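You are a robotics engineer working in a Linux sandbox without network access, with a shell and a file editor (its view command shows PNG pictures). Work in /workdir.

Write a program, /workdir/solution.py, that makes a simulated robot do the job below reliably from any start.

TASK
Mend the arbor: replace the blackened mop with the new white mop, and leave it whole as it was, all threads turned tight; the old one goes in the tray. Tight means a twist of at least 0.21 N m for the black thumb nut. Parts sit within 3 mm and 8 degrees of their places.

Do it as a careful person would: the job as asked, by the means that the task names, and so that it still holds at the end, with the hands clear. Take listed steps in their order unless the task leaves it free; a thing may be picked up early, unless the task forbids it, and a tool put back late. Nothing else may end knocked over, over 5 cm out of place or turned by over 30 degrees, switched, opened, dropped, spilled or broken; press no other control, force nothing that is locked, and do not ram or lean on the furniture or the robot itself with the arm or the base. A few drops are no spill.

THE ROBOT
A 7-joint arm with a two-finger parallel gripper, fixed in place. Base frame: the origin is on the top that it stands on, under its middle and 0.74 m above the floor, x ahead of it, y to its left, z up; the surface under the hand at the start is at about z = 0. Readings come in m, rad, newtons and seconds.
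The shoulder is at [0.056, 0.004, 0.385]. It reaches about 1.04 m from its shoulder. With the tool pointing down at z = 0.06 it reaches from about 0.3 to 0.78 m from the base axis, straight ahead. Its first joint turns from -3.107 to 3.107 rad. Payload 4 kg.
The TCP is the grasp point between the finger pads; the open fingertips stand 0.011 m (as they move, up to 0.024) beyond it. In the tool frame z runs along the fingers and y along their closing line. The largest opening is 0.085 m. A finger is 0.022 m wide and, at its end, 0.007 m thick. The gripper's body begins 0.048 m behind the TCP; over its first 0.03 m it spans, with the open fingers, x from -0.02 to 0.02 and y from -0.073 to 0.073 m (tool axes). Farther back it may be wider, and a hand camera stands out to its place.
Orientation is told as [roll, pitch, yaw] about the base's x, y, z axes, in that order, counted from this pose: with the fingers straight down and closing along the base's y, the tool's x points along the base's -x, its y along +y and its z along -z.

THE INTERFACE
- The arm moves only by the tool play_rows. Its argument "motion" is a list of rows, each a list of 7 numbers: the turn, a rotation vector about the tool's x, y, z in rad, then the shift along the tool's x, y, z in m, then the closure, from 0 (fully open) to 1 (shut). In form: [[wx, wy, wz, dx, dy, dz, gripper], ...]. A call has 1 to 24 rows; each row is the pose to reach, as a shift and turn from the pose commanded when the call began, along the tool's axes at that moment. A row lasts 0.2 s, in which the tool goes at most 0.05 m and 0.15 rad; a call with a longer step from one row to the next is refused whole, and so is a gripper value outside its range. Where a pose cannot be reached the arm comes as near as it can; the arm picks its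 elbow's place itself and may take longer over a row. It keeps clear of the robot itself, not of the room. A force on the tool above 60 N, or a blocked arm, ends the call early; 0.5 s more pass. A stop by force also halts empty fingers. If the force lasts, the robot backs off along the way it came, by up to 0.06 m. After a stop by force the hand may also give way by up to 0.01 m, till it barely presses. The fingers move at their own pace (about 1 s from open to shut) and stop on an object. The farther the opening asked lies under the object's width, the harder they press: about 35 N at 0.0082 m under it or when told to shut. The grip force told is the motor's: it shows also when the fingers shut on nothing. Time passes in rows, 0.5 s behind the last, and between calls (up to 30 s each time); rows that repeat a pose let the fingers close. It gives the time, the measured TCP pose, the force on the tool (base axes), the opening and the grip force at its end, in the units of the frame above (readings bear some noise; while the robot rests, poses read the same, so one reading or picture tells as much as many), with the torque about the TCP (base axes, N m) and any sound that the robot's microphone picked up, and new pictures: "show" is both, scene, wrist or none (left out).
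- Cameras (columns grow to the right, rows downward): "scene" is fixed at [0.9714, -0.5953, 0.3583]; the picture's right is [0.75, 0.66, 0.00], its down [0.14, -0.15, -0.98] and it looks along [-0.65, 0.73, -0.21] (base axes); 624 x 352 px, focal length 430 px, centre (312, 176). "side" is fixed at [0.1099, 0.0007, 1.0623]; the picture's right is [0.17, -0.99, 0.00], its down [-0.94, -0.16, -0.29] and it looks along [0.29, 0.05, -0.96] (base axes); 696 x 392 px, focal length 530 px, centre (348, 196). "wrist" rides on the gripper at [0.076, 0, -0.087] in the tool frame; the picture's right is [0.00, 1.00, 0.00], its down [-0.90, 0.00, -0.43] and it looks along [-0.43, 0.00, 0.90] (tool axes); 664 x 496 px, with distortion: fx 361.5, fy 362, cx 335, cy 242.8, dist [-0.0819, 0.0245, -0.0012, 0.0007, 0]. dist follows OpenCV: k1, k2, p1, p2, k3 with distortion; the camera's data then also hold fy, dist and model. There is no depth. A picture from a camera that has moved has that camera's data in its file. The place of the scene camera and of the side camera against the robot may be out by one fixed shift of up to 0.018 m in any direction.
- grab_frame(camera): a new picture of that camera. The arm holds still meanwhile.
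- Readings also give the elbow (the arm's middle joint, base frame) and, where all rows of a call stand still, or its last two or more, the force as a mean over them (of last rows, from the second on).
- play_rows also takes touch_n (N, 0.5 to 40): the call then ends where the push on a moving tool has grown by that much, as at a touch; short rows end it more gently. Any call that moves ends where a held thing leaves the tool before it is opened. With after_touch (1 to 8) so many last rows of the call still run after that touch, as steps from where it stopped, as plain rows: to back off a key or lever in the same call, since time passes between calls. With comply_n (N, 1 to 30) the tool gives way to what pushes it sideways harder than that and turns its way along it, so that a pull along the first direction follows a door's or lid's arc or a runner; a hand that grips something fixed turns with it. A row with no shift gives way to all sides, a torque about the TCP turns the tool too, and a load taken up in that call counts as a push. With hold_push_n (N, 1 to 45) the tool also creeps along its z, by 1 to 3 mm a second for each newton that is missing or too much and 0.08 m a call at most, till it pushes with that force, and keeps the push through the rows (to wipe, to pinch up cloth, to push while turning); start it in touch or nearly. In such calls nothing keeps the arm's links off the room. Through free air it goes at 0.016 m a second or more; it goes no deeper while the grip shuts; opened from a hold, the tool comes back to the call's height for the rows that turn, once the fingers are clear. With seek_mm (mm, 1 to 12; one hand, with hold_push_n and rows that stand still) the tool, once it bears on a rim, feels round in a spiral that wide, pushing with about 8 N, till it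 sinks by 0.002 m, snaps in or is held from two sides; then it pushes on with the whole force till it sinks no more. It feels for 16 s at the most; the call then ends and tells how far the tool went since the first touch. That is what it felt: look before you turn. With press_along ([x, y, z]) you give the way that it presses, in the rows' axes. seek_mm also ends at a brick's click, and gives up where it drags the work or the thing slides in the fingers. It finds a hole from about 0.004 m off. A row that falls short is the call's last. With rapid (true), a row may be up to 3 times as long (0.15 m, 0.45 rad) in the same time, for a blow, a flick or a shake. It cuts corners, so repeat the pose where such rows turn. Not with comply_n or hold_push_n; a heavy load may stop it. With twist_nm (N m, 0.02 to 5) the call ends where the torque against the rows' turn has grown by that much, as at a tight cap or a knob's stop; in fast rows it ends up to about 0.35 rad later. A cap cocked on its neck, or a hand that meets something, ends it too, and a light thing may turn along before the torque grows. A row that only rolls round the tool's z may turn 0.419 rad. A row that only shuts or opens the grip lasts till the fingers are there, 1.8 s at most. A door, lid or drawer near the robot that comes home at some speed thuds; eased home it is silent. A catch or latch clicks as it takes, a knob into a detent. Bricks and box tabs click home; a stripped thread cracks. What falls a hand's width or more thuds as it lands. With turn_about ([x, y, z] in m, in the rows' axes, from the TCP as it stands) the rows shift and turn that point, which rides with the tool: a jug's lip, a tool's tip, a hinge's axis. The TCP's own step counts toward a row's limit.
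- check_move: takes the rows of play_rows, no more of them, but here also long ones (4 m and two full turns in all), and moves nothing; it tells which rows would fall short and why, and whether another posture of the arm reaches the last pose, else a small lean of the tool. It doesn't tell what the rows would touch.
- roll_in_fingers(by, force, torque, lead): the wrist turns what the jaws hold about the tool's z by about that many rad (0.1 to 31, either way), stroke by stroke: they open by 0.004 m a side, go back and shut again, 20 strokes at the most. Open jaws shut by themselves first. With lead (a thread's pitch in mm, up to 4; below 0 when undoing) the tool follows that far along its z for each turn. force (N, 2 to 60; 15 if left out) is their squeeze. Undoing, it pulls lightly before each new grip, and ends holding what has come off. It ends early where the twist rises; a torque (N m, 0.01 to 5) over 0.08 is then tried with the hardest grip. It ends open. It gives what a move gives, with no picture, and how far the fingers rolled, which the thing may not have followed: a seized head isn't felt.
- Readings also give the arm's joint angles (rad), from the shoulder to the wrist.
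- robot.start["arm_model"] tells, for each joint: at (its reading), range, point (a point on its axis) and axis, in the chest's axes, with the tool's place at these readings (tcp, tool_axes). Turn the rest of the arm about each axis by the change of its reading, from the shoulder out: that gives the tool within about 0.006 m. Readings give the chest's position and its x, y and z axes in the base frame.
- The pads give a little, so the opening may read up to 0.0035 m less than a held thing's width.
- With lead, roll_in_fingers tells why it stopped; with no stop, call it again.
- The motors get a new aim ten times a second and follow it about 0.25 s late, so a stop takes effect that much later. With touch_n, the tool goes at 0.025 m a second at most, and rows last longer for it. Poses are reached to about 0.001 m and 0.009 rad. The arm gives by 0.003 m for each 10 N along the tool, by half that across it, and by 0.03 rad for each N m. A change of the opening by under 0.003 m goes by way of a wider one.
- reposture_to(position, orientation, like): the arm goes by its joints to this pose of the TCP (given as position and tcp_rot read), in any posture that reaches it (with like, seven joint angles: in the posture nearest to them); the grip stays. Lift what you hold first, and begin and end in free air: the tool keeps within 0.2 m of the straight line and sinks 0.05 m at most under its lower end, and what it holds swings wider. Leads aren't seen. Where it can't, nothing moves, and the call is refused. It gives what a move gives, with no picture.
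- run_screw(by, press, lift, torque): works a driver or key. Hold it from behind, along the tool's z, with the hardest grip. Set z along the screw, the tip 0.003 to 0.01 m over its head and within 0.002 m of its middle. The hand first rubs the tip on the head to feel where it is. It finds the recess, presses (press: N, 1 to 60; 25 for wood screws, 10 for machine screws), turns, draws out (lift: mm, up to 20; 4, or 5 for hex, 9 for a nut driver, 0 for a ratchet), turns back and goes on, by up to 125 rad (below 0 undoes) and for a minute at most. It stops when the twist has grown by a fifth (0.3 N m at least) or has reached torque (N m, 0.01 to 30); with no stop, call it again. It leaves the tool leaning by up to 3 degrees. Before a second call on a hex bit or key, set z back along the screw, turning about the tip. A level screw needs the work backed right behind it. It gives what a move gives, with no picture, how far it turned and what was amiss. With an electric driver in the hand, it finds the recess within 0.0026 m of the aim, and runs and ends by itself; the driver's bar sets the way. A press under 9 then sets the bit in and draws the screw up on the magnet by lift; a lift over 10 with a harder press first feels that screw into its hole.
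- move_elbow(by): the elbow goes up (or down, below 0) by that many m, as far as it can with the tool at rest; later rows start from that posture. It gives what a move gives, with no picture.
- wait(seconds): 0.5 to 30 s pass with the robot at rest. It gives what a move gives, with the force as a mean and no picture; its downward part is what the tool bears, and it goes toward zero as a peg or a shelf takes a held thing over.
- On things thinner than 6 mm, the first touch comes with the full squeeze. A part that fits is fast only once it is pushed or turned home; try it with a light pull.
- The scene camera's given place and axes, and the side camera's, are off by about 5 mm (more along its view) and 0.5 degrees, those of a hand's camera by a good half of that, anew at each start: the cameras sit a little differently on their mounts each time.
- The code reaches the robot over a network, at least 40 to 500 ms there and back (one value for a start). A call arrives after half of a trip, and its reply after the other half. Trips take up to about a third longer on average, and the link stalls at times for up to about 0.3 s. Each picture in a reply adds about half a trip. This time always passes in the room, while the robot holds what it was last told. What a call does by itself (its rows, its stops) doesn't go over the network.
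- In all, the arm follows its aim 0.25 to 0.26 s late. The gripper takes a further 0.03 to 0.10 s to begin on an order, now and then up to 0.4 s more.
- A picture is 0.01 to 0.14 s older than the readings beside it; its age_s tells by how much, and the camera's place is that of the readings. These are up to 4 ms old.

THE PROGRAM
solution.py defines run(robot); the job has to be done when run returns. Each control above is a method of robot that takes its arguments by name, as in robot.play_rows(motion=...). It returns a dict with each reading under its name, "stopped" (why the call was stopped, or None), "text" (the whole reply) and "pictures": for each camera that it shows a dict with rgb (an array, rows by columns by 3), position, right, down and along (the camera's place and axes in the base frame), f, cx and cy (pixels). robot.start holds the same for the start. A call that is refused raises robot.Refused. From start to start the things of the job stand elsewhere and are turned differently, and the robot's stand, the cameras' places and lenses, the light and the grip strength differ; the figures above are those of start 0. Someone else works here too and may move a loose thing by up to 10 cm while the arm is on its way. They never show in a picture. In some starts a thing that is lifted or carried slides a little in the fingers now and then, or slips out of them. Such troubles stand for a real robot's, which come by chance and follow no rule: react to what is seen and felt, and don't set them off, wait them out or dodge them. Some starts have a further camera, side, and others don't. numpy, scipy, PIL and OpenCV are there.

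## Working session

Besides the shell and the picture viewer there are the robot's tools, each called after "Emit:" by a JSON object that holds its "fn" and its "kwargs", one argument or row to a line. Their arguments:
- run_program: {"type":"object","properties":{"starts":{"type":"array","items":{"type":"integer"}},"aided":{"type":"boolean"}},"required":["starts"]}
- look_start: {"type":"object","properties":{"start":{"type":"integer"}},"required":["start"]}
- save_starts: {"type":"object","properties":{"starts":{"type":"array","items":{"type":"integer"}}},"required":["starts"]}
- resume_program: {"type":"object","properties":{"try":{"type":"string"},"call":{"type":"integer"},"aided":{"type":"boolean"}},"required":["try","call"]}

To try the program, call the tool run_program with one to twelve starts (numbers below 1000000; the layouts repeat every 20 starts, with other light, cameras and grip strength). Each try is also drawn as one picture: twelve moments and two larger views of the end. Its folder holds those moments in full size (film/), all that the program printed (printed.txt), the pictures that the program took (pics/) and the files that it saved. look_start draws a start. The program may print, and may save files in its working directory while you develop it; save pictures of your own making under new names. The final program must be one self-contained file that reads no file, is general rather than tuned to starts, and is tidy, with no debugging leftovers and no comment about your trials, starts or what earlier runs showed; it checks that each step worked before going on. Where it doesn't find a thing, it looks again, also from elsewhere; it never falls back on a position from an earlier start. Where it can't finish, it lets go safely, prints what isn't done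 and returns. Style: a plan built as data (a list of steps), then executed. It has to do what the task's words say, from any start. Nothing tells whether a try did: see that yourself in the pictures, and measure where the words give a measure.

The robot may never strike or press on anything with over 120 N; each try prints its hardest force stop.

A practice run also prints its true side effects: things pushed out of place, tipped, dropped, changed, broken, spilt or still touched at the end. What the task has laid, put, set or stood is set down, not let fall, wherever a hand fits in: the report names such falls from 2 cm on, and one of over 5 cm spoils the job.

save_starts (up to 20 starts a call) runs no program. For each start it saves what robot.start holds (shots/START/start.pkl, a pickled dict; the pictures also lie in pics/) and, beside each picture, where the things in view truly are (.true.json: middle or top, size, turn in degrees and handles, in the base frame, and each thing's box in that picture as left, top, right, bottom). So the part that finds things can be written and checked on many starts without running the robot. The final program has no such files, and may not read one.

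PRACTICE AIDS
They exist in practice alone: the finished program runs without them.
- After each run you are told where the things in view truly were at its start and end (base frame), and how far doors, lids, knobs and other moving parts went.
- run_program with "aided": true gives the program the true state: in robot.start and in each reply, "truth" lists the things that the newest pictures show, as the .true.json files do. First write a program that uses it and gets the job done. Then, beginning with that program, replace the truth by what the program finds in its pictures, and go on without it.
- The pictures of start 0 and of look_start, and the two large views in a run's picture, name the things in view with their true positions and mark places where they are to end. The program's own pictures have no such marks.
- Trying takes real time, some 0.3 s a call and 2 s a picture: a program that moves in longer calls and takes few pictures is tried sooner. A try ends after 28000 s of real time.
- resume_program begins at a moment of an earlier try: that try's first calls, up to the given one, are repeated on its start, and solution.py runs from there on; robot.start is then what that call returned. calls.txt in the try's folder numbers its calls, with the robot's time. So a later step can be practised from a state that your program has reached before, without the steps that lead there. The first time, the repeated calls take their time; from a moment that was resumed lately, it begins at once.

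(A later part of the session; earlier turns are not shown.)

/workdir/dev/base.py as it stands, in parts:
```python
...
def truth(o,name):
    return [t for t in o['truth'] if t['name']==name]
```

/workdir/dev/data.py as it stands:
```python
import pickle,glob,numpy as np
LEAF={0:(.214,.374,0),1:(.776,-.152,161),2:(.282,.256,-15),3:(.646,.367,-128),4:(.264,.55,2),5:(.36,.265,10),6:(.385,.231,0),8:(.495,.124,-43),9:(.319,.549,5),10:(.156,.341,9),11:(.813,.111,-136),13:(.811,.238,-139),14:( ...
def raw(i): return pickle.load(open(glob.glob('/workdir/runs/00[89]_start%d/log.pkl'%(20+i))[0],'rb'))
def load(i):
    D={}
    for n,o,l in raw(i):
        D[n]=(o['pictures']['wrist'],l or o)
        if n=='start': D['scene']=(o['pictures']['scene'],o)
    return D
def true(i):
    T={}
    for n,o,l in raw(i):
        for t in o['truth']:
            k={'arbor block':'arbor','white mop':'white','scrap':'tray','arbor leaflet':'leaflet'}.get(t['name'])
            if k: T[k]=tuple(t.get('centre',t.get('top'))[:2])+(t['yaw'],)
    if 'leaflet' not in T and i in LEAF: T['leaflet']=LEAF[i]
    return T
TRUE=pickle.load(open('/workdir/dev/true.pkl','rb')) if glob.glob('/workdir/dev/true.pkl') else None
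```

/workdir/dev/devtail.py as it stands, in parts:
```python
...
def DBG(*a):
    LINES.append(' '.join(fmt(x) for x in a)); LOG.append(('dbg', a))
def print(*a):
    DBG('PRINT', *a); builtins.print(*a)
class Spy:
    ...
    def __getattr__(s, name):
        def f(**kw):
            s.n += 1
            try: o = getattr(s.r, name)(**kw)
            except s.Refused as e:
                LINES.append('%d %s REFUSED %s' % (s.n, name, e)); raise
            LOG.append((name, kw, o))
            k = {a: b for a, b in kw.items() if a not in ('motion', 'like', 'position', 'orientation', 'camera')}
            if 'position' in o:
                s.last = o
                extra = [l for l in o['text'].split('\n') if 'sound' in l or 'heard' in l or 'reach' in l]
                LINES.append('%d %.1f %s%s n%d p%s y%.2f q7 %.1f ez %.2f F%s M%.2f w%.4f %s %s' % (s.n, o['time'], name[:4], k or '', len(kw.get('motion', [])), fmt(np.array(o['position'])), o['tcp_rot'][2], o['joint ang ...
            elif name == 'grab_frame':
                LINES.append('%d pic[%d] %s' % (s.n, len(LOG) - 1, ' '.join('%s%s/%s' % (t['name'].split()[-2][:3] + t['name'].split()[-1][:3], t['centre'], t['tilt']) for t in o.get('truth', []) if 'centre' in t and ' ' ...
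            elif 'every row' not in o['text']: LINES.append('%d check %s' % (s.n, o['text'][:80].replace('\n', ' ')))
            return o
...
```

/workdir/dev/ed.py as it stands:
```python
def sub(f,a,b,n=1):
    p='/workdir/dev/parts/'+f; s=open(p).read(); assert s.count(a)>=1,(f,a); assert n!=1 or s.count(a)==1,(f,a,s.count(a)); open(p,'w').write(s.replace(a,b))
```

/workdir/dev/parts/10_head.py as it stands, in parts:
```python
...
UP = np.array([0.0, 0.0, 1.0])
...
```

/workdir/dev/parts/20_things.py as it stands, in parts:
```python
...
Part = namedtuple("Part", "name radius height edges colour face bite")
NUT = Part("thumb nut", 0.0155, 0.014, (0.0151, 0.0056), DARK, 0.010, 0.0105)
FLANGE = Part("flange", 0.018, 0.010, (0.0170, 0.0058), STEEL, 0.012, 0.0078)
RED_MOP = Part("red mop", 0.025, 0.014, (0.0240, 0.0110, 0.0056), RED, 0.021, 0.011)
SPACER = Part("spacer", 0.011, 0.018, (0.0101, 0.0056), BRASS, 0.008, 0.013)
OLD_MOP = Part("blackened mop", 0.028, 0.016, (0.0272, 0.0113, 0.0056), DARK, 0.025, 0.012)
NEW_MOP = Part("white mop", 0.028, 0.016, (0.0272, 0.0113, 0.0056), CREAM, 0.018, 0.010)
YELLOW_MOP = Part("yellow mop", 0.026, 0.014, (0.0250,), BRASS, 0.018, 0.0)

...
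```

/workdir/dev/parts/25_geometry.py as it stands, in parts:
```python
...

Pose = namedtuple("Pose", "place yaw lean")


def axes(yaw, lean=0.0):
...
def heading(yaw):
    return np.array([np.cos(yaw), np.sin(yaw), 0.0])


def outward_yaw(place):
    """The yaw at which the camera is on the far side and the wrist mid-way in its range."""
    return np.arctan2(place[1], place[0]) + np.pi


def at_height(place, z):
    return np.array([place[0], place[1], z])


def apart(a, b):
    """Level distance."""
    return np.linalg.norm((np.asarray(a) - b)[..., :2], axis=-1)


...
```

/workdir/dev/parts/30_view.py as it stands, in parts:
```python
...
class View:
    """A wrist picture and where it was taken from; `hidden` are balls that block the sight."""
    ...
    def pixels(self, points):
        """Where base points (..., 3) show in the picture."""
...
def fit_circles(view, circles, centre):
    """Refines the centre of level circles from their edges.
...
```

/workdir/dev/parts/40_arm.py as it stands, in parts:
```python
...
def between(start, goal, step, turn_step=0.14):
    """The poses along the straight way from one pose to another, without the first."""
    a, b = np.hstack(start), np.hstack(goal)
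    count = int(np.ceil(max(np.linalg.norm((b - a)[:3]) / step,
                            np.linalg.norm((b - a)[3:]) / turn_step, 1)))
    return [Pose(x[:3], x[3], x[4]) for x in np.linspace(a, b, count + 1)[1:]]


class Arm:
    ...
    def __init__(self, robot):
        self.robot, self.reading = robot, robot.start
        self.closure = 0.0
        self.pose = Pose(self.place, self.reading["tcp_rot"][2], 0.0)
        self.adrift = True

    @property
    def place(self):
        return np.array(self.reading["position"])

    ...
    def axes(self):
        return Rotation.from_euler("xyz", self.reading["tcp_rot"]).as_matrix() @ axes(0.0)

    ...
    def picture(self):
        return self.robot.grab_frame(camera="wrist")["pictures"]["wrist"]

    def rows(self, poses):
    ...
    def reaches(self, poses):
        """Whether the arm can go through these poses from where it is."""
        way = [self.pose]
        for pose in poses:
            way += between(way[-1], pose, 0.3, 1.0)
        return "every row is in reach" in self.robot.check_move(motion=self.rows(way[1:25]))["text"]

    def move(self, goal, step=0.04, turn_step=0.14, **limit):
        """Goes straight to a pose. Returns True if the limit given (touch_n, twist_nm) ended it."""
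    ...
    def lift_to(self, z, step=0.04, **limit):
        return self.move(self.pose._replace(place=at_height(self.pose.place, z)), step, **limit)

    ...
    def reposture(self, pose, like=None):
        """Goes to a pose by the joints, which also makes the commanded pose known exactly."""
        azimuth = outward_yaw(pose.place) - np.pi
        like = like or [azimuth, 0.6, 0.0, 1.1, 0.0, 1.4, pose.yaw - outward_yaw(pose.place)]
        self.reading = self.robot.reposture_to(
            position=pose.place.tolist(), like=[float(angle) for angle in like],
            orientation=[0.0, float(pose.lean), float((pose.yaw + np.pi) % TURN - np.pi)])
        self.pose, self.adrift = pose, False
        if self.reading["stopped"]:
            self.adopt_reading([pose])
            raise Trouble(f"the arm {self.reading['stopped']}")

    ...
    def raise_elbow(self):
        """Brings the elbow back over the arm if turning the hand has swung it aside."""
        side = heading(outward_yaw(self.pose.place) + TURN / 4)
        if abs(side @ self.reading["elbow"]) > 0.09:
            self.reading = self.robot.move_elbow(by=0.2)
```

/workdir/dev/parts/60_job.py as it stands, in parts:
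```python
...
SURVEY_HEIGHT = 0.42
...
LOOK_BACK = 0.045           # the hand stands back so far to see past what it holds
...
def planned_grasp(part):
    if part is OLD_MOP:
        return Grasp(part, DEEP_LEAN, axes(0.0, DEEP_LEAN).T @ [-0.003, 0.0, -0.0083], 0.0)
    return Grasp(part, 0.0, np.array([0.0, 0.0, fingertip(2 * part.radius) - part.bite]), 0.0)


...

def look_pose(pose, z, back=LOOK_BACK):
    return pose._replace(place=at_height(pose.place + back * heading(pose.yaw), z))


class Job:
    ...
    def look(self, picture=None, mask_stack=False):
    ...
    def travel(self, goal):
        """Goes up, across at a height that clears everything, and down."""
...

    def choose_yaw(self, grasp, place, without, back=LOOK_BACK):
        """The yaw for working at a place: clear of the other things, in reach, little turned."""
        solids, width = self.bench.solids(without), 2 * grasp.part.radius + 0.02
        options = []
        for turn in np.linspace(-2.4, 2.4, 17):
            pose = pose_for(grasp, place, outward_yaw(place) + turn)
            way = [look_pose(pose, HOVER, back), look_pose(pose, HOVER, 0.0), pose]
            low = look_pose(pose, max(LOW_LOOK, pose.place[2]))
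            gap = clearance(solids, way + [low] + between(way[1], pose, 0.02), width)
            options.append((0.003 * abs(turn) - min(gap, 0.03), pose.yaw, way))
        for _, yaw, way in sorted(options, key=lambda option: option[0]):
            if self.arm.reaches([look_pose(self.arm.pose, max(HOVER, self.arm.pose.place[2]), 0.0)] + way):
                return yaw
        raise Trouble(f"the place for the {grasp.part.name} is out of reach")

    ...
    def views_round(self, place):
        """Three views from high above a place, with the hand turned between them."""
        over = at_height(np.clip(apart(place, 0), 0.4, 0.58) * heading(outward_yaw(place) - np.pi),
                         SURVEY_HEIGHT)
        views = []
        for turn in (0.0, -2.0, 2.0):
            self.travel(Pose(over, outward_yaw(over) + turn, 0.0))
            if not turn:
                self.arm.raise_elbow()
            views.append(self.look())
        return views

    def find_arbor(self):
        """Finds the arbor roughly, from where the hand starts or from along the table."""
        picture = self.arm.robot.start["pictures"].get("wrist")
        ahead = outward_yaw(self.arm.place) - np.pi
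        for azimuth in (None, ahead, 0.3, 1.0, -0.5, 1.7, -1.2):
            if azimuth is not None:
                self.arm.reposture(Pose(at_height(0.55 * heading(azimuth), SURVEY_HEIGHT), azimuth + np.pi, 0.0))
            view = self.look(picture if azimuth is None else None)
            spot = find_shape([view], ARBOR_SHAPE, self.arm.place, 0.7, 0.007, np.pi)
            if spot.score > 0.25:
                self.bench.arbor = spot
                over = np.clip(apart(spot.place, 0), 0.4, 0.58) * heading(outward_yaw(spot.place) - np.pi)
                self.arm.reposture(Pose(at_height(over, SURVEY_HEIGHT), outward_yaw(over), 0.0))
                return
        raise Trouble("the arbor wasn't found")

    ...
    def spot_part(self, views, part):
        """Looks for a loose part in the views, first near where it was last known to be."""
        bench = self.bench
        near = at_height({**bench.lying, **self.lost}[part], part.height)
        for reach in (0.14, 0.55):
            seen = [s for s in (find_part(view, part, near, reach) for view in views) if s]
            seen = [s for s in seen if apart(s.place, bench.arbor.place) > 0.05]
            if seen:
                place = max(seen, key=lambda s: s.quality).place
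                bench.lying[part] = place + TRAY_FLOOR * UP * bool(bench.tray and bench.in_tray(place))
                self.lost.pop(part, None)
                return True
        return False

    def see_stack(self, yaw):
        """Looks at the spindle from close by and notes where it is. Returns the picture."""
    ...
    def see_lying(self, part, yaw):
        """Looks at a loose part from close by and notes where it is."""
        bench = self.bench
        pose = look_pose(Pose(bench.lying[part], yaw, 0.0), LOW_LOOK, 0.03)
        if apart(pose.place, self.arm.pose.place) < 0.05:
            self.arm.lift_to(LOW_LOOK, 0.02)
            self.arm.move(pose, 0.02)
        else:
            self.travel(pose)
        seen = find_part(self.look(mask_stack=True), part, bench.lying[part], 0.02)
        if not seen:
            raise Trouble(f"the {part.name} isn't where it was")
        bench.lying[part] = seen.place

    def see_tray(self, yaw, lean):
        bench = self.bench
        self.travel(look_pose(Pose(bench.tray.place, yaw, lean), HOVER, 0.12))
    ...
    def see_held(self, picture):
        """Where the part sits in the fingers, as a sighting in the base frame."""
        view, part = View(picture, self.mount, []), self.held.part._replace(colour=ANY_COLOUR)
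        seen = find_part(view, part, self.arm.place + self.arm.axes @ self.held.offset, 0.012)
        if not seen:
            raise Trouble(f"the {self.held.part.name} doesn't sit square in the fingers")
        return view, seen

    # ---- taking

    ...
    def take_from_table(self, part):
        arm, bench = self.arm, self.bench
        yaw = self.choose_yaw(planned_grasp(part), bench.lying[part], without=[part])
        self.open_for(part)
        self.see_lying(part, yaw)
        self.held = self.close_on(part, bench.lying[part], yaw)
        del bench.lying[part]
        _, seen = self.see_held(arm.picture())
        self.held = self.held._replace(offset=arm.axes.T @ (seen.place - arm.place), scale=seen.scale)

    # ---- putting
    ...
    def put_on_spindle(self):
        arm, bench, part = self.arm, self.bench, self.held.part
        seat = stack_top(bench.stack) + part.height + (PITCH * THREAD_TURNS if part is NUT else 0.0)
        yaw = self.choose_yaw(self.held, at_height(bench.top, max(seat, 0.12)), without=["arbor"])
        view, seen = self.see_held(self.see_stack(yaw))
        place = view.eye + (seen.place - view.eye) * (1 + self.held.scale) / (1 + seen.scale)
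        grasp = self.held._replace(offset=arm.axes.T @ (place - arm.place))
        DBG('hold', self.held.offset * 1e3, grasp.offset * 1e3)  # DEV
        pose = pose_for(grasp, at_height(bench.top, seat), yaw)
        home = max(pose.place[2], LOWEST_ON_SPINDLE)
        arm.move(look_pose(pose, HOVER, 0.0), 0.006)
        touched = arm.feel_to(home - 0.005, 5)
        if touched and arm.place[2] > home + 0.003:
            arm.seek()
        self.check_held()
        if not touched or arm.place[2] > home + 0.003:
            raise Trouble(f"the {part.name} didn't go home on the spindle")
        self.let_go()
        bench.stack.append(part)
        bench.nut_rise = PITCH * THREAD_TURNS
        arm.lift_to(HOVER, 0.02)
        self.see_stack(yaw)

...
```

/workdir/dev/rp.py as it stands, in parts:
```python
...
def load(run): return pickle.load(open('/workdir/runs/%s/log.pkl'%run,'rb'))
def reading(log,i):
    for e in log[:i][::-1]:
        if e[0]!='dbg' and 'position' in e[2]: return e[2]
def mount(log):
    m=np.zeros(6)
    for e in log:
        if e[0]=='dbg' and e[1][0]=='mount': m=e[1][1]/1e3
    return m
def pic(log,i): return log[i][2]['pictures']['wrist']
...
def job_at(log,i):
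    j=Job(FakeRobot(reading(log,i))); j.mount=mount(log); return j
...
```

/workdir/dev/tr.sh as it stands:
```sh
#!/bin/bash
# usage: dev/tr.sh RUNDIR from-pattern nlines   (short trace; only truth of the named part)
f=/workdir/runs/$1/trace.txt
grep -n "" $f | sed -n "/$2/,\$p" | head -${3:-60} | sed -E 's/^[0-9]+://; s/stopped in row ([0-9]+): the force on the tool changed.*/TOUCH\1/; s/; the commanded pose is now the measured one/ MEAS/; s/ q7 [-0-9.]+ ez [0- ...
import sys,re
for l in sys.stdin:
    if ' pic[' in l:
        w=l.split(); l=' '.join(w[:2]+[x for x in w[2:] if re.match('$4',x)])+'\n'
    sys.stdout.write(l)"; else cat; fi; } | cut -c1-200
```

```bash
cd /workdir && dev/tr.sh 016_start6 "STEP put the white" 28 'whimop'; dev/tr.sh 016_start3 "STEP put the white" 28 'whimop'; grep "^part\|^STEP" runs/016_start6/trace.txt | sed -n 30,62p
```

```text
STEP put the white mop on
154 265.9 play n5 p[0.6271,-0.06,0.2092] y2.73 F[-0.3, 0.3, 1.1] M-0.05 w0.0742  
155 267.9 play n3 p[0.6279,-0.0607,0.0904] y2.73 F[-0.2, -0.2, 0.2] M-0.01 w0.0742  
156 pic[210] whimop[0.655,-0.067,0.008]/0
part white mop [0.6551,-0.0683,0.016] 0.773 1.000 0.027 0.823
157 269.3 play n3 p[0.6553,-0.0682,0.0888] y2.73 F[-0.3, 0.1, 0.0] M-0.01 w0.0742  
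158 270.4 play{'touch_n': 8} n2 p[0.6546,-0.0692,0.0746] y2.73 F[0.0, -0.5, -0.7] M-0.01 w0.0742  
159 273.4 play{'touch_n': 8} n11 p[0.6555,-0.0689,0.0249] y2.73 F[0.1, -0.6, 0.5] M-0.01 w0.0742  
160 275.5 play n1 p[0.6545,-0.0687,0.0255] y2.73 F[0.1, -0.8, -0.7] M0.02 w0.0558  
161 pic[216] whimop[0.654,-0.068,0.008]/0
part white mop [0.6535,-0.0698,0.0156] 0.730 0.859 0.026 0.807
163 277.8 play n7 p[0.6548,-0.0676,0.2806] y2.73 F[0.5, 0.0, -1.4] M-0.02 w0.0558  
164 280.3 play n6 p[0.4399,0.0236,0.2804] y-3.09 F[-0.1, -0.2, 0.2] M0.00 w0.0558  
165 281.3 play n2 p[0.4389,0.0237,0.2095] y-3.09 F[0.1, 0.0, -0.3] M0.01 w0.0558  
166 pic[222] whimop[0.438,0.024,0.193]/0
part spacer [0.4843,0.0255,0.087] 0.586 0.777 0.042 0.711
part white mop [0.437,0.0222,0.1996] 0.695 0.853 0.038 0.760
hold [-0.51,1.41,9.9] [-0.98,1.5,8.69]
167 284.5 play n8 p[0.4851,0.0277,0.2094] y-3.09 F[0.2, 0.0, -0.5] M0.00 w0.0558  
168 289.3 play{'touch_n': 5} n20 p[0.4855,0.0273,0.1173] y-3.09 F[0.0, -0.5, -0.6] M0.02 w0.0558 TOUCH20
169 290.3 play n1 p[0.4856,0.0273,0.1173] y-3.09 F[0.4, 0.0, 0.5] M0.02 w0.0689  
170 291.9 play n5 p[0.484,0.0274,0.2101] y-3.09 F[0.2, 0.6, 0.0] M-0.02 w0.0689  
171 292.9 play n2 p[0.4384,0.0239,0.2095] y-3.09 F[-1.1, 0.4, -0.3] M0.02 w0.0689  
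172 pic[231] whimop[0.484,0.027,0.095]/0
part white mop [0.484,0.0253,0.103] 0.621 0.975 0.030 0.793
STEP put the spacer back
174 294.1 play n2 p[0.4385,0.0241,0.2805] y-3.09 F[0.3, 0.0, -0.1] M-0.02 w0.0396  
175 296.1 play n6 p[0.5648,-0.1446,0.2798] y2.89 F[-0.5, 1.6, -0.6] M-0.02 w0.0396  
STEP put the white mop on
160 check would fall short: row 2 (row 2: the arm would meet the robot's body; short by 0.
161 check would fall short: row 2 (row 2: the arm would meet the robot's body; short by 0.
162 check would fall short: row 2 (row 2: the arm would meet the robot's body; short by 0.
163 check would fall short: row 2 (row 2: the arm would meet the robot's body; short by 0.
164 check would fall short: row 2, 3, 4, 5 (row 2: the arm would meet the robot's body; sh
165 check would fall short: row 2 (row 2: the arm would meet the robot's body; short by 0.
166 check would fall short: row 2, 3, 4, 5 (row 2: the arm would meet the robot's body; sh
167 check would fall short: row 2 (row 2: the arm would meet the robot's body; short by 0.
168 check would fall short: row 2, 3, 4, 5, 6 (row 2: the arm would meet the robot's body;
169 check would fall short: row 2 (row 2: the arm would meet the robot's body; short by 0.
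170 check would fall short: row 2, 3, 4, 5, 6 (row 2: the arm would meet the robot's body;
172 275.8 play n9 p[0.2654,0.414,0.2078] y2.29 F[-0.2, -0.3, -0.2] M0.01 w0.0739  
173 276.9 play n3 p[0.2686,0.4152,0.0895] y2.28 F[0.6, 0.0, 0.6] M-0.03 w0.0739  
174 pic[227] whimop[0.288,0.392,0.008]/0
part white mop [0.2888,0.3925,0.016] 0.718 1.000 0.046 0.729
175 279.0 play n3 p[0.29,0.3925,0.0891] y2.28 F[0.4, 0.6, -0.6] M0.00 w0.0739  
176 280.2 play{'touch_n': 8} n2 p[0.2886,0.3924,0.0752] y2.28 F[-0.3, -0.7, -0.4] M-0.01 w0.0739  
177 282.9 play{'touch_n': 8} n11 p[0.2875,0.3939,0.0257] y2.28 F[0.8, 0.1, 0.0] M-0.01 w0.0739  
178 284.3 play n1 p[0.2875,0.394,0.0257] y2.28 F[0.6, 0.0, 0.2] M0.02 w0.0551  
179 pic[233] whimop[0.289,0.393,0.008]/0
part white mop [0.2888,0.3931,0.0158] 0.640 0.861 0.054 0.802
181 286.3 play n5 p[0.2896,0.3936,0.21] y2.28 F[0.5, -1.0, -0.8] M-0.02 w0.0551  
182 289.6 play n13 p[0.4129,0.4668,0.2093] y-2.30 F[0.1, -0.1, 0.2] M0.03 w0.0551  
183 pic[238] whimop[0.414,0.468,0.192]/0
part spacer [0.4425,0.4993,0.087] 0.595 0.733 0.021 0.590
part white mop [0.414,0.4666,0.1994] 0.613 0.983 0.064 0.740
hold [1.57,-0.43,9.9] [1.3,0.97,9.]
part white mop [0.6558,-0.0671,0.016] 0.690 1.000 0.031 0.885
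STEP unscrew the nut
part thumb nut [0.4843,0.0266,0.159] 0.715 1.000 0.026 0.714
STEP lay the nut aside
part thumb nut [0.5138,-0.1211,0.014] 0.707 1.000 0.034 0.812
STEP lay the flange aside
part flange [0.4842,0.0257,0.145] 0.680 1.000 0.038 0.836
part flange [0.4041,-0.101,0.01] 0.810 1.000 0.019 0.945
STEP lay the red mop aside
part red mop [0.4842,0.0255,0.135] 0.711 1.000 0.035 0.828
part red mop [0.6343,0.0285,0.014] 0.746 1.000 0.037 0.938
STEP lay the spacer aside
part spacer [0.484,0.0252,0.121] 0.731 0.736 0.017 0.852
part spacer [0.5944,-0.1518,0.018] 0.840 1.000 0.040 0.820
STEP put the blackened mop in the tray
part blackened mop [0.4838,0.0252,0.103] 0.670 0.724 0.018 0.891
part blackened mop [0.8545,-0.1075,0.02] 0.707 0.970 0.018 0.969
STEP put the white mop on
part white mop [0.6551,-0.0683,0.016] 0.773 1.000 0.027 0.823
part white mop [0.6535,-0.0698,0.0156] 0.730 0.859 0.026 0.807
part spacer [0.4843,0.0255,0.087] 0.586 0.777 0.042 0.711
part white mop [0.437,0.0222,0.1996] 0.695 0.853 0.038 0.760
part white mop [0.484,0.0253,0.103] 0.621 0.975 0.030 0.793
STEP put the spacer back
part spacer [0.5943,-0.1519,0.018] 0.839 1.000 0.043 0.781
part thumb nut [0.5139,-0.1213,0.014] 0.748 1.000 0.010 0.891
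part thumb nut [0.5139,-0.1204,0.014] 0.713 1.000 0.049 0.906
part thumb nut [0.5137,-0.121,0.014] 0.758 1.000 -0.002 0.812
part flange [0.4045,-0.102,0.01] 0.822 1.000 0.033 0.750
part flange [0.4048,-0.1008,0.01] 0.749 0.780 0.011 0.773
part flange [0.4045,-0.1015,0.01] 0.828 1.000 0.036 0.797
part red mop [0.6323,0.0289,0.014] 0.561 0.616 0.044 0.646
part red mop [0.6333,0.0289,0.014] 0.667 1.000 0.025 0.938
```

```bash
cd /workdir && cat > /tmp/a.py <<'EOF'
exec(open('/workdir/dev/rp.py').read())
VERB=False
for run,ii in (('016_start6',[292,294,297,319,321,324]),):
    log=load(run)
    for i in ii:
        j=job_at(log,i); j.held=planned_grasp(SPACER)
        v,s=j.see_held(pic(log,i))
        A=j.arm.axes
        print(i,j.arm.reading['tcp_rot'],np.round(A.T@(v.given[0]-j.arm.place)*1e3,2),np.round((A.T@v.given[1]).ravel(),3),np.round(A.T@(s.place-j.arm.place)*1e3,2),np.round(v.pixels(s.place),1))
print(log[292][2]['text'], log[292][2]['taken'])
p=pic(log,292); print({k:p[k] for k in p if k!='rgb'})
for run in ('016_start0','016_start3','016_start6'):
    log=load(run); r=log[0][2]; p=r['pictures']['wrist']
    A=Rotation.from_euler("xyz", r["tcp_rot"]).as_matrix() @ axes(0.0)
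    print(np.round(A.T@(np.array(p['position'])-r['position'])*1e3,2), np.round((A.T@np.column_stack([p[k] for k in ('right','down','along')])).ravel(),3),p['f'],p['cx'],p['cy'])
EOF
python /tmp/a.py
```

```text
292 [-0.002, -0.002, -3.089] [ 76.15   1.34 -86.16] [ 0.002 -0.902 -0.431  1.     0.001  0.002 -0.002 -0.431  0.902] [ 2.37  1.85 11.11] [327.6 304.5]
294 [-0.001, -0.001, 1.196] [ 77.68  -0.16 -86.18] [ 0.002 -0.903 -0.429  1.     0.002  0.     0.001 -0.429  0.903] [ 4.9   0.11 11.12] [327.6 303. ]
297 [0.002, 0.002, -1.092] [ 75.46  -0.75 -85.75] [ 0.    -0.902 -0.432  1.     0.001 -0.002  0.002 -0.432  0.902] [ 1.65 -0.63 11.12] [327.8 304.7]
319 [-0.002, -0.002, -3.086] [ 75.97   1.26 -86.35] [ 0.002 -0.903 -0.43   1.     0.001  0.003 -0.002 -0.43   0.903] [ 2.27  1.85 11.11] [327.7 304.5]
321 [-0.003, -0.002, 1.199] [ 7.773e+01 -4.000e-02 -8.606e+01] [ 0.003 -0.904 -0.427  1.     0.003  0.     0.001 -0.427  0.904] [ 5.14  0.22 11.11] [327.5 303.3]
324 [0.0, 0.0, -1.093] [ 75.47  -0.9  -86.3 ] [ 0.002 -0.902 -0.432  1.     0.003 -0.001  0.002 -0.432  0.902] [ 1.35 -0.74 11.12] [327.7 304.6]
taken 
{'position': array([0.5604, 0.0289, 0.5061]), 'right': array([ 5.420e-02, -9.985e-01, -1.000e-04]), 'down': array([-0.9001, -0.0489,  0.4328]), 'along': array([-0.4321, -0.0234, -0.9015]), 'f': 361.5, 'cx': 335.0, 'cy': 242.8, 'fy': 362.0, 'dist': array([-0.0819,  0.0245, -0.0012,  0.0007,  0.    ]), 'model': 'radial', 'age_s': 0.033}
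[ 75.03   0.2  -86.05] [ 0.001 -0.903 -0.43   1.     0.001  0.    -0.    -0.43   0.903] 361.5 335.0 242.8
[ 75.3  -0.2 -86.1] [ 0.    -0.902 -0.431  1.     0.     0.     0.    -0.431  0.902] 361.5 335.0 242.8
[ 76.63  -1.05 -86.15] [ 0.002 -0.903 -0.429  1.     0.002 -0.001  0.002 -0.429  0.903] 361.5 335.0 242.8
```

```bash
cd /workdir && cat > /tmp/a.py <<'EOF'
exec(open('/workdir/dev/rp.py').read())
VERB=False
np.set_printoptions(precision=2,suppress=True,linewidth=200)
for run in ('016_start0','016_start3','016_start6'):
    log=load(run); M=[];b=[];P=[]
    for i,e in enumerate(log):
        if e[0]=='grab_frame':
            r=reading(log,i); p=pic(log,i)
            A=Rotation.from_euler("xyz", r["tcp_rot"]).as_matrix() @ axes(0.0)
            M.append(np.hstack([A,np.eye(3)])); b.append(np.array(p['position'])-r['position']); P.append(list(r['position'])+list(r['tcp_rot']))
    M=np.vstack(M); b=np.concatenate(b)
    x=np.linalg.lstsq(M,b,rcond=None)[0]; res=(M@x-b).reshape(-1,3)*1e3
    print(run,x*1e3,res.std(0),abs(res).max(0))
    if run.endswith('6'):
        for p,r in list(zip(P,res))[:24]: print(np.array(p),r)
EOF
python /tmp/a.py
```

```text
016_start0 [ 76.32  -0.06 -86.85   1.25   0.14  -0.87] [0.21 0.2  0.2 ] [0.71 0.56 0.46]
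016_start3 [ 76.32   0.02 -86.35   0.99  -0.2   -0.24] [0.21 0.18 0.24] [0.54 0.47 0.87]
016_start6 [ 76.29   0.06 -86.39  -0.31  -1.23  -0.37] [0.24 0.2  0.25] [0.89 0.45 0.99]
[ 0.47  0.01  0.42 -0.   -0.   -3.11] [ 0.13 -0.3   0.06]
[ 0.47  0.01  0.42 -0.   -0.    1.17] [ 0.04 -0.14  0.16]
[ 0.47  0.01  0.42  0.    0.   -1.11] [-0.3  -0.08 -0.28]
[ 0.52 -0.01  0.21 -0.   -0.   -0.84] [-0.15  0.27 -0.04]
[ 0.44  0.02  0.21  0.    0.   -3.09] [0.89 0.09 0.32]
[0.51 0.07 0.21 0.   0.   0.94] [-0.09 -0.05 -0.18]
[0.51 0.06 0.21 0.   0.   0.94] [-0.03  0.11  0.02]
[ 0.47 -0.11  0.09 -0.    0.    2.91] [0.14 0.05 0.17]
[ 0.48 -0.11  0.09 -0.    0.    2.91] [-0.14  0.17  0.05]
[ 0.44  0.02  0.21  0.    0.   -3.09] [-0.11 -0.13 -0.03]
[ 0.36 -0.09  0.09  0.   -0.    2.9 ] [ 0.14  0.04 -0.06]
[ 0.37 -0.09  0.09  0.    0.    2.9 ] [-0.23 -0.05 -0.08]
[ 0.44  0.02  0.21  0.    0.   -3.09] [-0.01 -0.03  0.02]
[0.59 0.04 0.09 0.   0.   2.89] [-0.02  0.28  0.07]
[0.6  0.04 0.09 0.   0.   2.89] [-0.29  0.12 -0.08]
[ 0.44  0.02  0.21  0.    0.   -3.09] [-0.23  0.3   0.32]
[ 0.55 -0.14  0.09 -0.    0.    2.9 ] [ 0.21 -0.01 -0.03]
[ 0.56 -0.14  0.09  0.    0.    2.9 ] [ 0.05 -0.14 -0.13]
[ 0.44  0.04  0.21  0.   -0.    2.9 ] [ 0.27 -0.   -0.44]
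[ 0.73 -0.09  0.21 -0.    0.6   3.01] [-0.17 -0.41  0.31]
[ 0.85 -0.11  0.03 -0.    0.6   3.01] [0.03 0.09 0.31]
[ 0.74 -0.09  0.21 -0.    0.6   3.02] [-0.05  0.12 -0.09]
[ 0.63 -0.06  0.09  0.    0.    2.73] [ 0.05 -0.33  0.02]
[ 0.65 -0.07  0.03  0.    0.    2.73] [-0.15 -0.43  0.22]
```

```bash
cd /workdir
cat > /tmp/a.py <<'EOF'
exec(open('/workdir/dev/rp.py').read())
VERB=False
import data
np.set_printoptions(precision=2,suppress=True,linewidth=200)
for k in range(20):
    d=data.load(k); M=[];b=[]
    for n,(p,r) in d.items():
        A=Rotation.from_euler("xyz", r["tcp_rot"]).as_matrix() @ axes(0.0)
        M.append(np.hstack([A,np.eye(3)])[:2][:,[0,1,3,4]]); b.append((np.array(p['position'])-r['position'])[:2])
    print(np.linalg.lstsq(np.vstack(M),np.concatenate(b),rcond=None)[0]*1e3,end=' ')
print()
# per-circle radii
P={p.name:p for p in (NUT,FLANGE,RED_MOP,SPACER,OLD_MOP,NEW_MOP)}; R={}
for run in ('016_start0','016_start3','016_start6'):
    log=load(run); last=None; cal=False
    for i,e in enumerate(log):
        if e[0]=='grab_frame': last=i
        if e[0]=='dbg' and e[1][0]=='mount': cal=True
        if cal and e[0]=='dbg' and e[1][0]=='part' and e[1][3]*e[1][6]>.45 and reading(log,last)['position'][2]<.3:
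            part=P[e[1][1]]; v=View(pic(log,last),mount(log),[])
            R.setdefault(part.name,[]).append([r*(1+fit_circles(v,[(r,0)],e[1][2])[1])*1e3 for r in part.edges])
for n,a in R.items(): print(n,len(a),np.array(P[n].edges)*1e3,np.median(a,0),np.min(a,0),np.max(a,0))
EOF
python /tmp/a.py
```

```text
[ -2.14 -27.34  78.9  -24.57] [ 96.5   91.62 -22.42  92.43] [-21.51 -74.71 100.33 -73.17] [ 66.34 125.55  -1.01 124.61] [-15.76 -63.91  95.26 -57.17] [132.05 -47.52 -56.59 -48.48] [163.12 -62.84 -85.45 -63.66] [  -5.52 -122.47   84.67 -121.6 ] [ 31.35 -76.47  41.33 -78.14] [-31.35 -54.8  111.76 -47.77] [ -24.77 -101.99  103.57  -98.34] [ 49.61 128.18  22.47 129.96] [-29.37  -9.14 106.96  -2.84] [-12.36  98.43  83.41 104.11] [-14.29 -85.47  91.75 -82.61] [-25.25 -73.78 104.72 -70.4 ] [-3.97  9.43 79.45 10.34] [  6.83 -39.6   71.42 -34.58] [-20.7  -11.77  98.17  -6.29] [-49.18  95.67 125.68  94.35] 
thumb nut 6 [15.1  5.6] [15.7   5.49] [15.29  5.32] [16.24  5.66]
flange 6 [17.   5.8] [17.78  5.82] [17.39  5.14] [18.11  6.27]
red mop 6 [24.  11.   5.6] [24.93 11.76  5.45] [24.79 11.65  5.08] [25.29 11.88  5.74]
spacer 14 [10.1  5.6] [10.8   5.21] [10.65  5.11] [10.99  6.07]
blackened mop 6 [27.2 11.3  5.6] [27.86 11.71  5.56] [27.65 11.62  4.55] [28.04 11.92  6.17]
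white mop 16 [27.2 11.3  5.6] [28.07 11.68  5.32] [27.62 11.55  4.91] [28.6  12.11  6.16]
```

```bash
cd /workdir && python - <<'EOF'
import pickle,glob,numpy as np
from scipy.spatial.transform import Rotation
o=[]
for f in sorted(glob.glob('shots/*/start.pkl')):
    r=pickle.load(open(f,'rb')); p=r['pictures']['wrist']
    A=Rotation.from_euler("xyz", r["tcp_rot"]).as_matrix() @ np.diag([-1.,1,-1])
    o.append(A.T@(np.array(p['position'])-r['position'])*1e3)
o=np.array(o); print(len(o),o.mean(0),o.std(0),abs(o-o.mean(0)).max(0))
exec(open('dev/ed.py').read())
sub('20_things.py','(0.0151, 0.0056)','(0.0155, 0.0055)')
sub('20_things.py','(0.0170, 0.0058)','(0.0178, 0.0057)')
sub('20_things.py','(0.0240, 0.0110, 0.0056)','(0.0249, 0.0117, 0.0055)')
sub('20_things.py','(0.0101, 0.0056)','(0.0107, 0.0055)')
sub('20_things.py','(0.0272, 0.0113, 0.0056)','(0.0279, 0.0117, 0.0055)',2)
sub('20_things.py','(0.0250,)','(0.0258,)')
sub('25_geometry.py','''Pose = namedtuple("Pose", "place yaw lean")
''','''Pose = namedtuple("Pose", "place yaw lean")
CAMERA_PLACE = np.array([0.0763, 0.0, -0.0865])     # in the tool frame
''')
sub('40_arm.py','''    """The poses along the straight way from one pose to another, without the first."""
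    a, b = np.hstack(start), np.hstack(goal)
    count = int(np.ceil(max(np.linalg.norm((b - a)[:3]) / step,
                            np.linalg.norm((b - a)[3:]) / turn_step, 1)))
    return [Pose(x[:3], x[3], x[4]) for x in np.linspace(a, b, count + 1)[1:]]
''','''    """The poses from one to another, without the first, on an arc round the robot's base."""
    a, b = (np.array([azimuth_of(p.place), apart(p.place, 0), p.place[2], p.yaw, p.lean]) for p in (start, goal))
    length = np.linalg.norm((b - a)[:3] * [max(a[1], b[1]), 1, 1])
    count = int(np.ceil(max(length / step, np.linalg.norm((b - a)[3:]) / turn_step, 1)))
    return [Pose(radius * heading(azimuth) + z * UP, yaw, lean)
            for azimuth, radius, z, yaw, lean in np.linspace(a, b, count + 1)[1:]]
''')
sub('25_geometry.py','''def outward_yaw(place):
    """The yaw at which the camera is on the far side and the wrist mid-way in its range."""
    return np.arctan2(place[1], place[0]) + np.pi
''','''def azimuth_of(place):
    return np.arctan2(place[1], place[0])


def outward_yaw(place):
    """The yaw at which the camera is on the far side and the wrist mid-way in its range."""
    return azimuth_of(place) + np.pi
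''')
sub('40_arm.py','''        self.adrift = True

    @property
    def place''','''        self.adrift = True
        self.camera_errors = []

    @property
    def place''')
sub('40_arm.py','''        return self.robot.grab_frame(camera="wrist")["pictures"]["wrist"]
''','''        """A wrist picture, with the steady error taken out of the camera's given place."""
        picture = self.robot.grab_frame(camera="wrist")["pictures"]["wrist"]
        self.camera_errors.append(picture["position"] - self.place - self.axes @ CAMERA_PLACE)
        return {**picture, "position": picture["position"] - np.median(self.camera_errors, axis=0)}
''')
sub('40_arm.py','way += between(way[-1], pose, 0.3, 1.0)','way += between(way[-1], pose, 0.2, 0.8)')
sub('40_arm.py','''        azimuth = outward_yaw(pose.place) - np.pi
        like = like or [azimuth, 0.6,''','''        like = like or [azimuth_of(pose.place), 0.6,''')
sub('60_job.py','''def look_pose(pose, z, back=LOOK_BACK):''','''def survey_pose(place):
    """High above a place, as nearly as the hand can still turn freely."""
    over = np.clip(apart(place, 0), 0.42, 0.58) * heading(azimuth_of(place))
    return Pose(at_height(over, SURVEY_HEIGHT), outward_yaw(place), 0.0)


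def look_pose(pose, z, back=LOOK_BACK):''')
sub('60_job.py','''        over = at_height(np.clip(apart(place, 0), 0.4, 0.58) * heading(outward_yaw(place) - np.pi),
                         SURVEY_HEIGHT)
        views = []
        for turn in (0.0, -2.0, 2.0):
            self.travel(Pose(over, outward_yaw(over) + turn, 0.0))
            if not turn:
                self.arm.raise_elbow()
            views.append(self.look())
        return views
''','''        self.rise_over(place)
        pose, views = self.arm.pose, []
        for turn in (0.0, -2.0, 2.0):
            self.arm.move(pose._replace(yaw=pose.yaw + turn), 1.0, 0.4)
            views.append(self.look())
        return views
''')
sub('60_job.py','''    def choose_yaw(self''','''    def rise_over(self, place):
        """Goes high above a place and into the usual posture, with the elbow up."""
        if self.arm.pose.place[2] < 0.35:
            self.arm.lift_to(0.35)
        self.arm.reposture(survey_pose(place))

    def choose_yaw(self''')
sub('60_job.py','''        ahead = outward_yaw(self.arm.place) - np.pi
        for azimuth in (None, ahead, 0.3, 1.0, -0.5, 1.7, -1.2):
            if azimuth is not None:
                self.arm.reposture(Pose(at_height(0.55 * heading(azimuth), SURVEY_HEIGHT), azimuth + np.pi, 0.0))
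''','''        for azimuth in (None, azimuth_of(self.arm.place), 0.3, 1.0, -0.5, 1.7, -1.2):
            if azimuth is not None:
                self.rise_over(0.55 * heading(azimuth))
''')
sub('60_job.py','''                over = np.clip(apart(spot.place, 0), 0.4, 0.58) * heading(outward_yaw(spot.place) - np.pi)
                self.arm.reposture(Pose(at_height(over, SURVEY_HEIGHT), outward_yaw(over), 0.0))
''','')
sub('60_job.py','''        """The yaw for working at a place: clear of the other things, in reach, little turned."""
''','''        """The yaw for working at a place: clear of the other things, in reach, easy on the wrist."""
        easiest = 1.2 if grasp.lean else 0.0    # leaning outward would fold the wrist straight
''')
sub('60_job.py','0.003 * abs(turn) - min(gap, 0.03)','0.003 * abs(abs(turn) - easiest) - min(gap, 0.03)')
sub('60_job.py','''            seen = [s for s in seen if apart(s.place, bench.arbor.place) > 0.05]
            if seen:
                place = max(seen, key=lambda s: s.quality).place
''','''            seen = [s for s in seen if apart(s.place, bench.arbor.place) > 0.05]
            agreeing = max(([s for s in seen if apart(s.place, one.place) < 0.014] for one in seen),
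                           key=lambda group: sum(s.quality for s in group), default=[])
            if len(agreeing) > 1:
                place = np.mean([s.place for s in agreeing], axis=0)
''')
sub('60_job.py','''        """Where the part sits in the fingers, as a sighting in the base frame."""
''','''        """The camera's place, the held part's (both in the tool frame) and how large it looks."""
''')
sub('60_job.py','''        return view, seen

''','''        eye, place = (CAMERA_PLACE + self.arm.axes.T @ (p - view.given[0]) for p in (view.eye, seen.place))
        return eye, place, seen.scale

''')
sub('60_job.py','''        _, seen = self.see_held(arm.picture())
        self.held = self.held._replace(offset=arm.axes.T @ (seen.place - arm.place), scale=seen.scale)
''','''        _, offset, scale = self.see_held(arm.picture())
        self.held = self.held._replace(offset=offset, scale=scale)
''')
sub('60_job.py','''        view, seen = self.see_held(self.see_stack(yaw))
        place = view.eye + (seen.place - view.eye) * (1 + self.held.scale) / (1 + seen.scale)
        grasp = self.held._replace(offset=arm.axes.T @ (place - arm.place))
        DBG('hold', self.held.offset * 1e3, grasp.offset * 1e3)  # DEV
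''','''        eye, offset, scale = self.see_held(self.see_stack(yaw))
        grasp = self.held._replace(offset=eye + (offset - eye) * (1 + self.held.scale) / (1 + scale))
        DBG('hold', part.name, self.held.offset * 1e3, offset * 1e3, grasp.offset * 1e3)  # DEV
''')
sub('60_job.py','''        bench.lying[part] = seen.place

    def put_on_spindle''','''        bench.lying[part] = seen.place
        self.rise_over(bench.arbor.place)

    def put_on_spindle''')
EOF
sed -i 's/q7 %.1f ez %.2f F/q%s F/; s/o\[.joint angles.\]\[6\], o\[.elbow.\]\[2\]/",".join("%.1f" % q for q in o["joint angles"][4:])/' dev/devtail.py; sed -i 's/s\/ q7 \[-0-9.\]+ ez \[0-9.\]+\/\/; //' dev/tr.sh; grep -n "joint" dev/devtail.py | cut -c1-250; dev/build.sh dev
```

```text
20 [ 76.50318672  -0.19699409 -86.14599076] [0.77400932 0.63158813 0.10439245] [1.475137   1.09699409 0.30686363]
29:                LINES.append('%d %.1f %s%s n%d p%s y%.2f q%s F%s M%.2f w%.4f %s %s' % (s.n, o['time'], name[:4], k or '', len(kw.get('motion', [])), fmt(np.array(o['position'])), o['tcp_rot'][2], ",".join("%.1f" % q for q in o["joint angles"][4:])
1137 solution.py
```

Emit:
{"fn": "run_program", "kwargs": {
  "starts": [0,1,2,4],
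  "aided": true
}}

```text
start 0: the program ran to its end; ended at 542 s after 332 calls; force stops 0; side effects: none; picture: runs/017_start0/film.png
truly, at the start (base frame, m): arbor block middle [0.392, 0.18, 0.083], turned 30.0 degrees; steel flange middle [0.392, 0.18, 0.05], turned 30.0 degrees; yellow sisal mop middle [0.392, 0.18, 0.062], turned 30.0 degrees; brass spacer middle [0.392, 0.18, 0.078], turned 30.0 degrees; white mop middle [0.421, 0.053, 0.008], turned 167.0 degrees; brass spacer middle [0.392, 0.18, 0.112], turned 30.0 degrees; red felt mop middle [0.392, 0.18, 0.128], turned 30.0 degrees; steel flange middle [0.392, 0.18, 0.14], turned 30.0 degrees; black thumb nut middle [0.392, 0.18, 0.152], turned 30.0 degrees; blackened mop middle [0.392, 0.18, 0.095], turned 30.0 degrees; scrap top [0.608, 0.025, 0.004], turned -44.0 degrees
truly, at the end (base frame, m): arbor block middle [0.391, 0.18, 0.083], turned 30.0 degrees; steel flange middle [0.392, 0.18, 0.05], turned 29.0 degrees; yellow sisal mop middle [0.392, 0.18, 0.062], turned 29.0 degrees; brass spacer middle [0.392, 0.18, 0.078], turned 29.0 degrees; white mop middle [0.392, 0.179, 0.095], turned -161.0 degrees; brass spacer middle [0.391, 0.179, 0.112], turned 32.0 degrees; red felt mop middle [0.392, 0.179, 0.128], turned 27.0 degrees; steel flange middle [0.391, 0.179, 0.14], turned 72.0 degrees; black thumb nut middle [0.391, 0.18, 0.152], turned 57.0 degrees; blackened mop middle [0.612, 0.023, 0.012], turned 9.0 degrees; scrap top [0.608, 0.025, 0.004], turned -44.0 degrees; arbor leaflet middle [0.214, 0.374, 0.133], turned 0.0 degrees
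put the spacer back: the fingers didn't close on the spacer
Done: the white mop is on, the nut is tight and the blackened mop is in the tray.
real 753 s

start 1: the program ran to its end; ended at 610 s after 326 calls; force stops 0; side effects: none; picture: runs/017_start1/film.png
truly, at the start (base frame, m): arbor block middle [0.646, 0.097, 0.083], turned 177.0 degrees; steel flange middle [0.646, 0.097, 0.05], turned 177.0 degrees; yellow sisal mop middle [0.646, 0.097, 0.062], turned 177.0 degrees; brass spacer middle [0.646, 0.097, 0.078], turned 177.0 degrees; white mop middle [0.487, 0.064, 0.008], turned -157.0 degrees; brass spacer middle [0.646, 0.097, 0.112], turned 177.0 degrees; red felt mop middle [0.646, 0.097, 0.128], turned 177.0 degrees; steel flange middle [0.646, 0.097, 0.14], turned 177.0 degrees; black thumb nut middle [0.646, 0.097, 0.152], turned 177.0 degrees; blackened mop middle [0.646, 0.097, 0.095], turned 177.0 degrees; scrap top [0.413, 0.236, 0.004], turned 170.0 degrees
truly, at the end (base frame, m): arbor block middle [0.646, 0.097, 0.083], turned 177.0 degrees; steel flange middle [0.646, 0.097, 0.05], turned 177.0 degrees; yellow sisal mop middle [0.646, 0.097, 0.062], turned 177.0 degrees; brass spacer middle [0.646, 0.097, 0.078], turned 177.0 degrees; white mop middle [0.646, 0.097, 0.095], turned -158.0 degrees; brass spacer middle [0.645, 0.097, 0.112], turned 176.0 degrees; red felt mop middle [0.646, 0.097, 0.128], turned 173.0 degrees; steel flange middle [0.645, 0.097, 0.14], turned 174.0 degrees; black thumb nut middle [0.646, 0.097, 0.152], turned -160.0 degrees; blackened mop middle [0.412, 0.234, 0.012], turned -161.0 degrees; scrap top [0.413, 0.236, 0.004], turned 170.0 degrees
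put the nut back: the fingers didn't close on the thumb nut
Done: the white mop is on, the nut is tight and the blackened mop is in the tray.
real 810 s

start 2: the program ran to its end; ended at 438 s after 342 calls; force stops 0; side effects: none; picture: runs/017_start2/film.png
truly, at the start (base frame, m): arbor block middle [0.633, 0.14, 0.083], turned 60.0 degrees; steel flange middle [0.633, 0.14, 0.05], turned 60.0 degrees; yellow sisal mop middle [0.633, 0.14, 0.062], turned 60.0 degrees; brass spacer middle [0.633, 0.14, 0.078], turned 60.0 degrees; white mop middle [0.525, 0.0, 0.008], turned 116.0 degrees; brass spacer middle [0.633, 0.14, 0.112], turned 60.0 degrees; red felt mop middle [0.633, 0.14, 0.128], turned 60.0 degrees; steel flange middle [0.633, 0.14, 0.14], turned 60.0 degrees; black thumb nut middle [0.633, 0.14, 0.152], turned 60.0 degrees; blackened mop middle [0.633, 0.14, 0.095], turned 60.0 degrees; scrap top [0.834, 0.108, 0.004], turned 22.0 degrees; arbor leaflet middle [0.282, 0.256, 0.133], turned -15.0 degrees
truly, at the end (base frame, m): arbor block middle [0.634, 0.14, 0.083], turned 60.0 degrees; steel flange middle [0.634, 0.14, 0.05], turned 60.0 degrees; yellow sisal mop middle [0.634, 0.14, 0.062], turned 60.0 degrees; brass spacer middle [0.634, 0.14, 0.078], turned 60.0 degrees; white mop middle [0.634, 0.14, 0.095], turned 128.0 degrees; brass spacer middle [0.265, -0.004, 0.01], turned -4.0 degrees; red felt mop middle [0.583, -0.079, 0.007], turned 39.0 degrees; steel flange middle [0.434, 0.041, 0.005], turned 53.0 degrees; black thumb nut middle [0.634, -0.009, 0.007], turned 70.0 degrees; blackened mop middle [0.838, 0.107, 0.012], turned -64.0 degrees; scrap top [0.834, 0.108, 0.004], turned 22.0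 degrees
lay the spacer aside: the arm stopped in row 9: the held thing left the tool; the commanded pose is now the measured one
put the spacer back: the place for the spacer is out of reach
put the spacer back: the place for the spacer is out of reach
put the spacer back: the place for the spacer is out of reach
put the spacer back: the place for the spacer is out of reach
put the spacer back: the place for the spacer is out of reach
put the spacer back: the place for the spacer is out of reach
Not done: put the spacer back; put the red mop back; put the flange back; put the nut back; tighten the nut; stand clear
real 565 s

start 4: the program ran to its end; ended at 740 s after 340 calls; force stops 0; side effects: none; picture: runs/017_start4/film.png
truly, at the start (base frame, m): arbor block middle [0.442, 0.299, 0.083], turned -28.0 degrees; yellow sisal mop middle [0.442, 0.299, 0.062], turned -28.0 degrees; brass spacer middle [0.442, 0.299, 0.078], turned -28.0 degrees; white mop middle [0.584, 0.281, 0.008], turned 13.0 degrees; brass spacer middle [0.442, 0.299, 0.112], turned -28.0 degrees; red felt mop middle [0.442, 0.299, 0.128], turned -28.0 degrees; steel flange middle [0.442, 0.299, 0.14], turned -28.0 degrees; black thumb nut middle [0.442, 0.299, 0.152], turned -28.0 degrees; blackened mop middle [0.442, 0.299, 0.095], turned -28.0 degrees; scrap top [0.661, 0.112, 0.004], turned -71.0 degrees; arbor leaflet middle [0.264, 0.55, 0.133], turned 2.0 degrees
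truly, at the end (base frame, m): arbor block middle [0.44, 0.301, 0.083], turned -29.0 degrees; yellow sisal mop middle [0.44, 0.301, 0.062], turned -29.0 degrees; brass spacer middle [0.44, 0.301, 0.078], turned -29.0 degrees; white mop middle [0.44, 0.301, 0.095], turned 17.0 degrees; brass spacer middle [0.44, 0.3, 0.112], turned -47.0 degrees; red felt mop middle [0.439, 0.3, 0.128], turned -32.0 degrees; steel flange middle [0.44, 0.301, 0.14], turned -23.0 degrees; black thumb nut middle [0.44, 0.301, 0.152], turned 1.0 degrees; blackened mop middle [0.663, 0.109, 0.012], turned -52.0 degrees; scrap top [0.662, 0.112, 0.004], turned -71.0 degrees
put the flange back: the fingers didn't close on the flange
Done: the white mop is on, the nut is tight and the blackened mop is in the tray.
real 981 s
```

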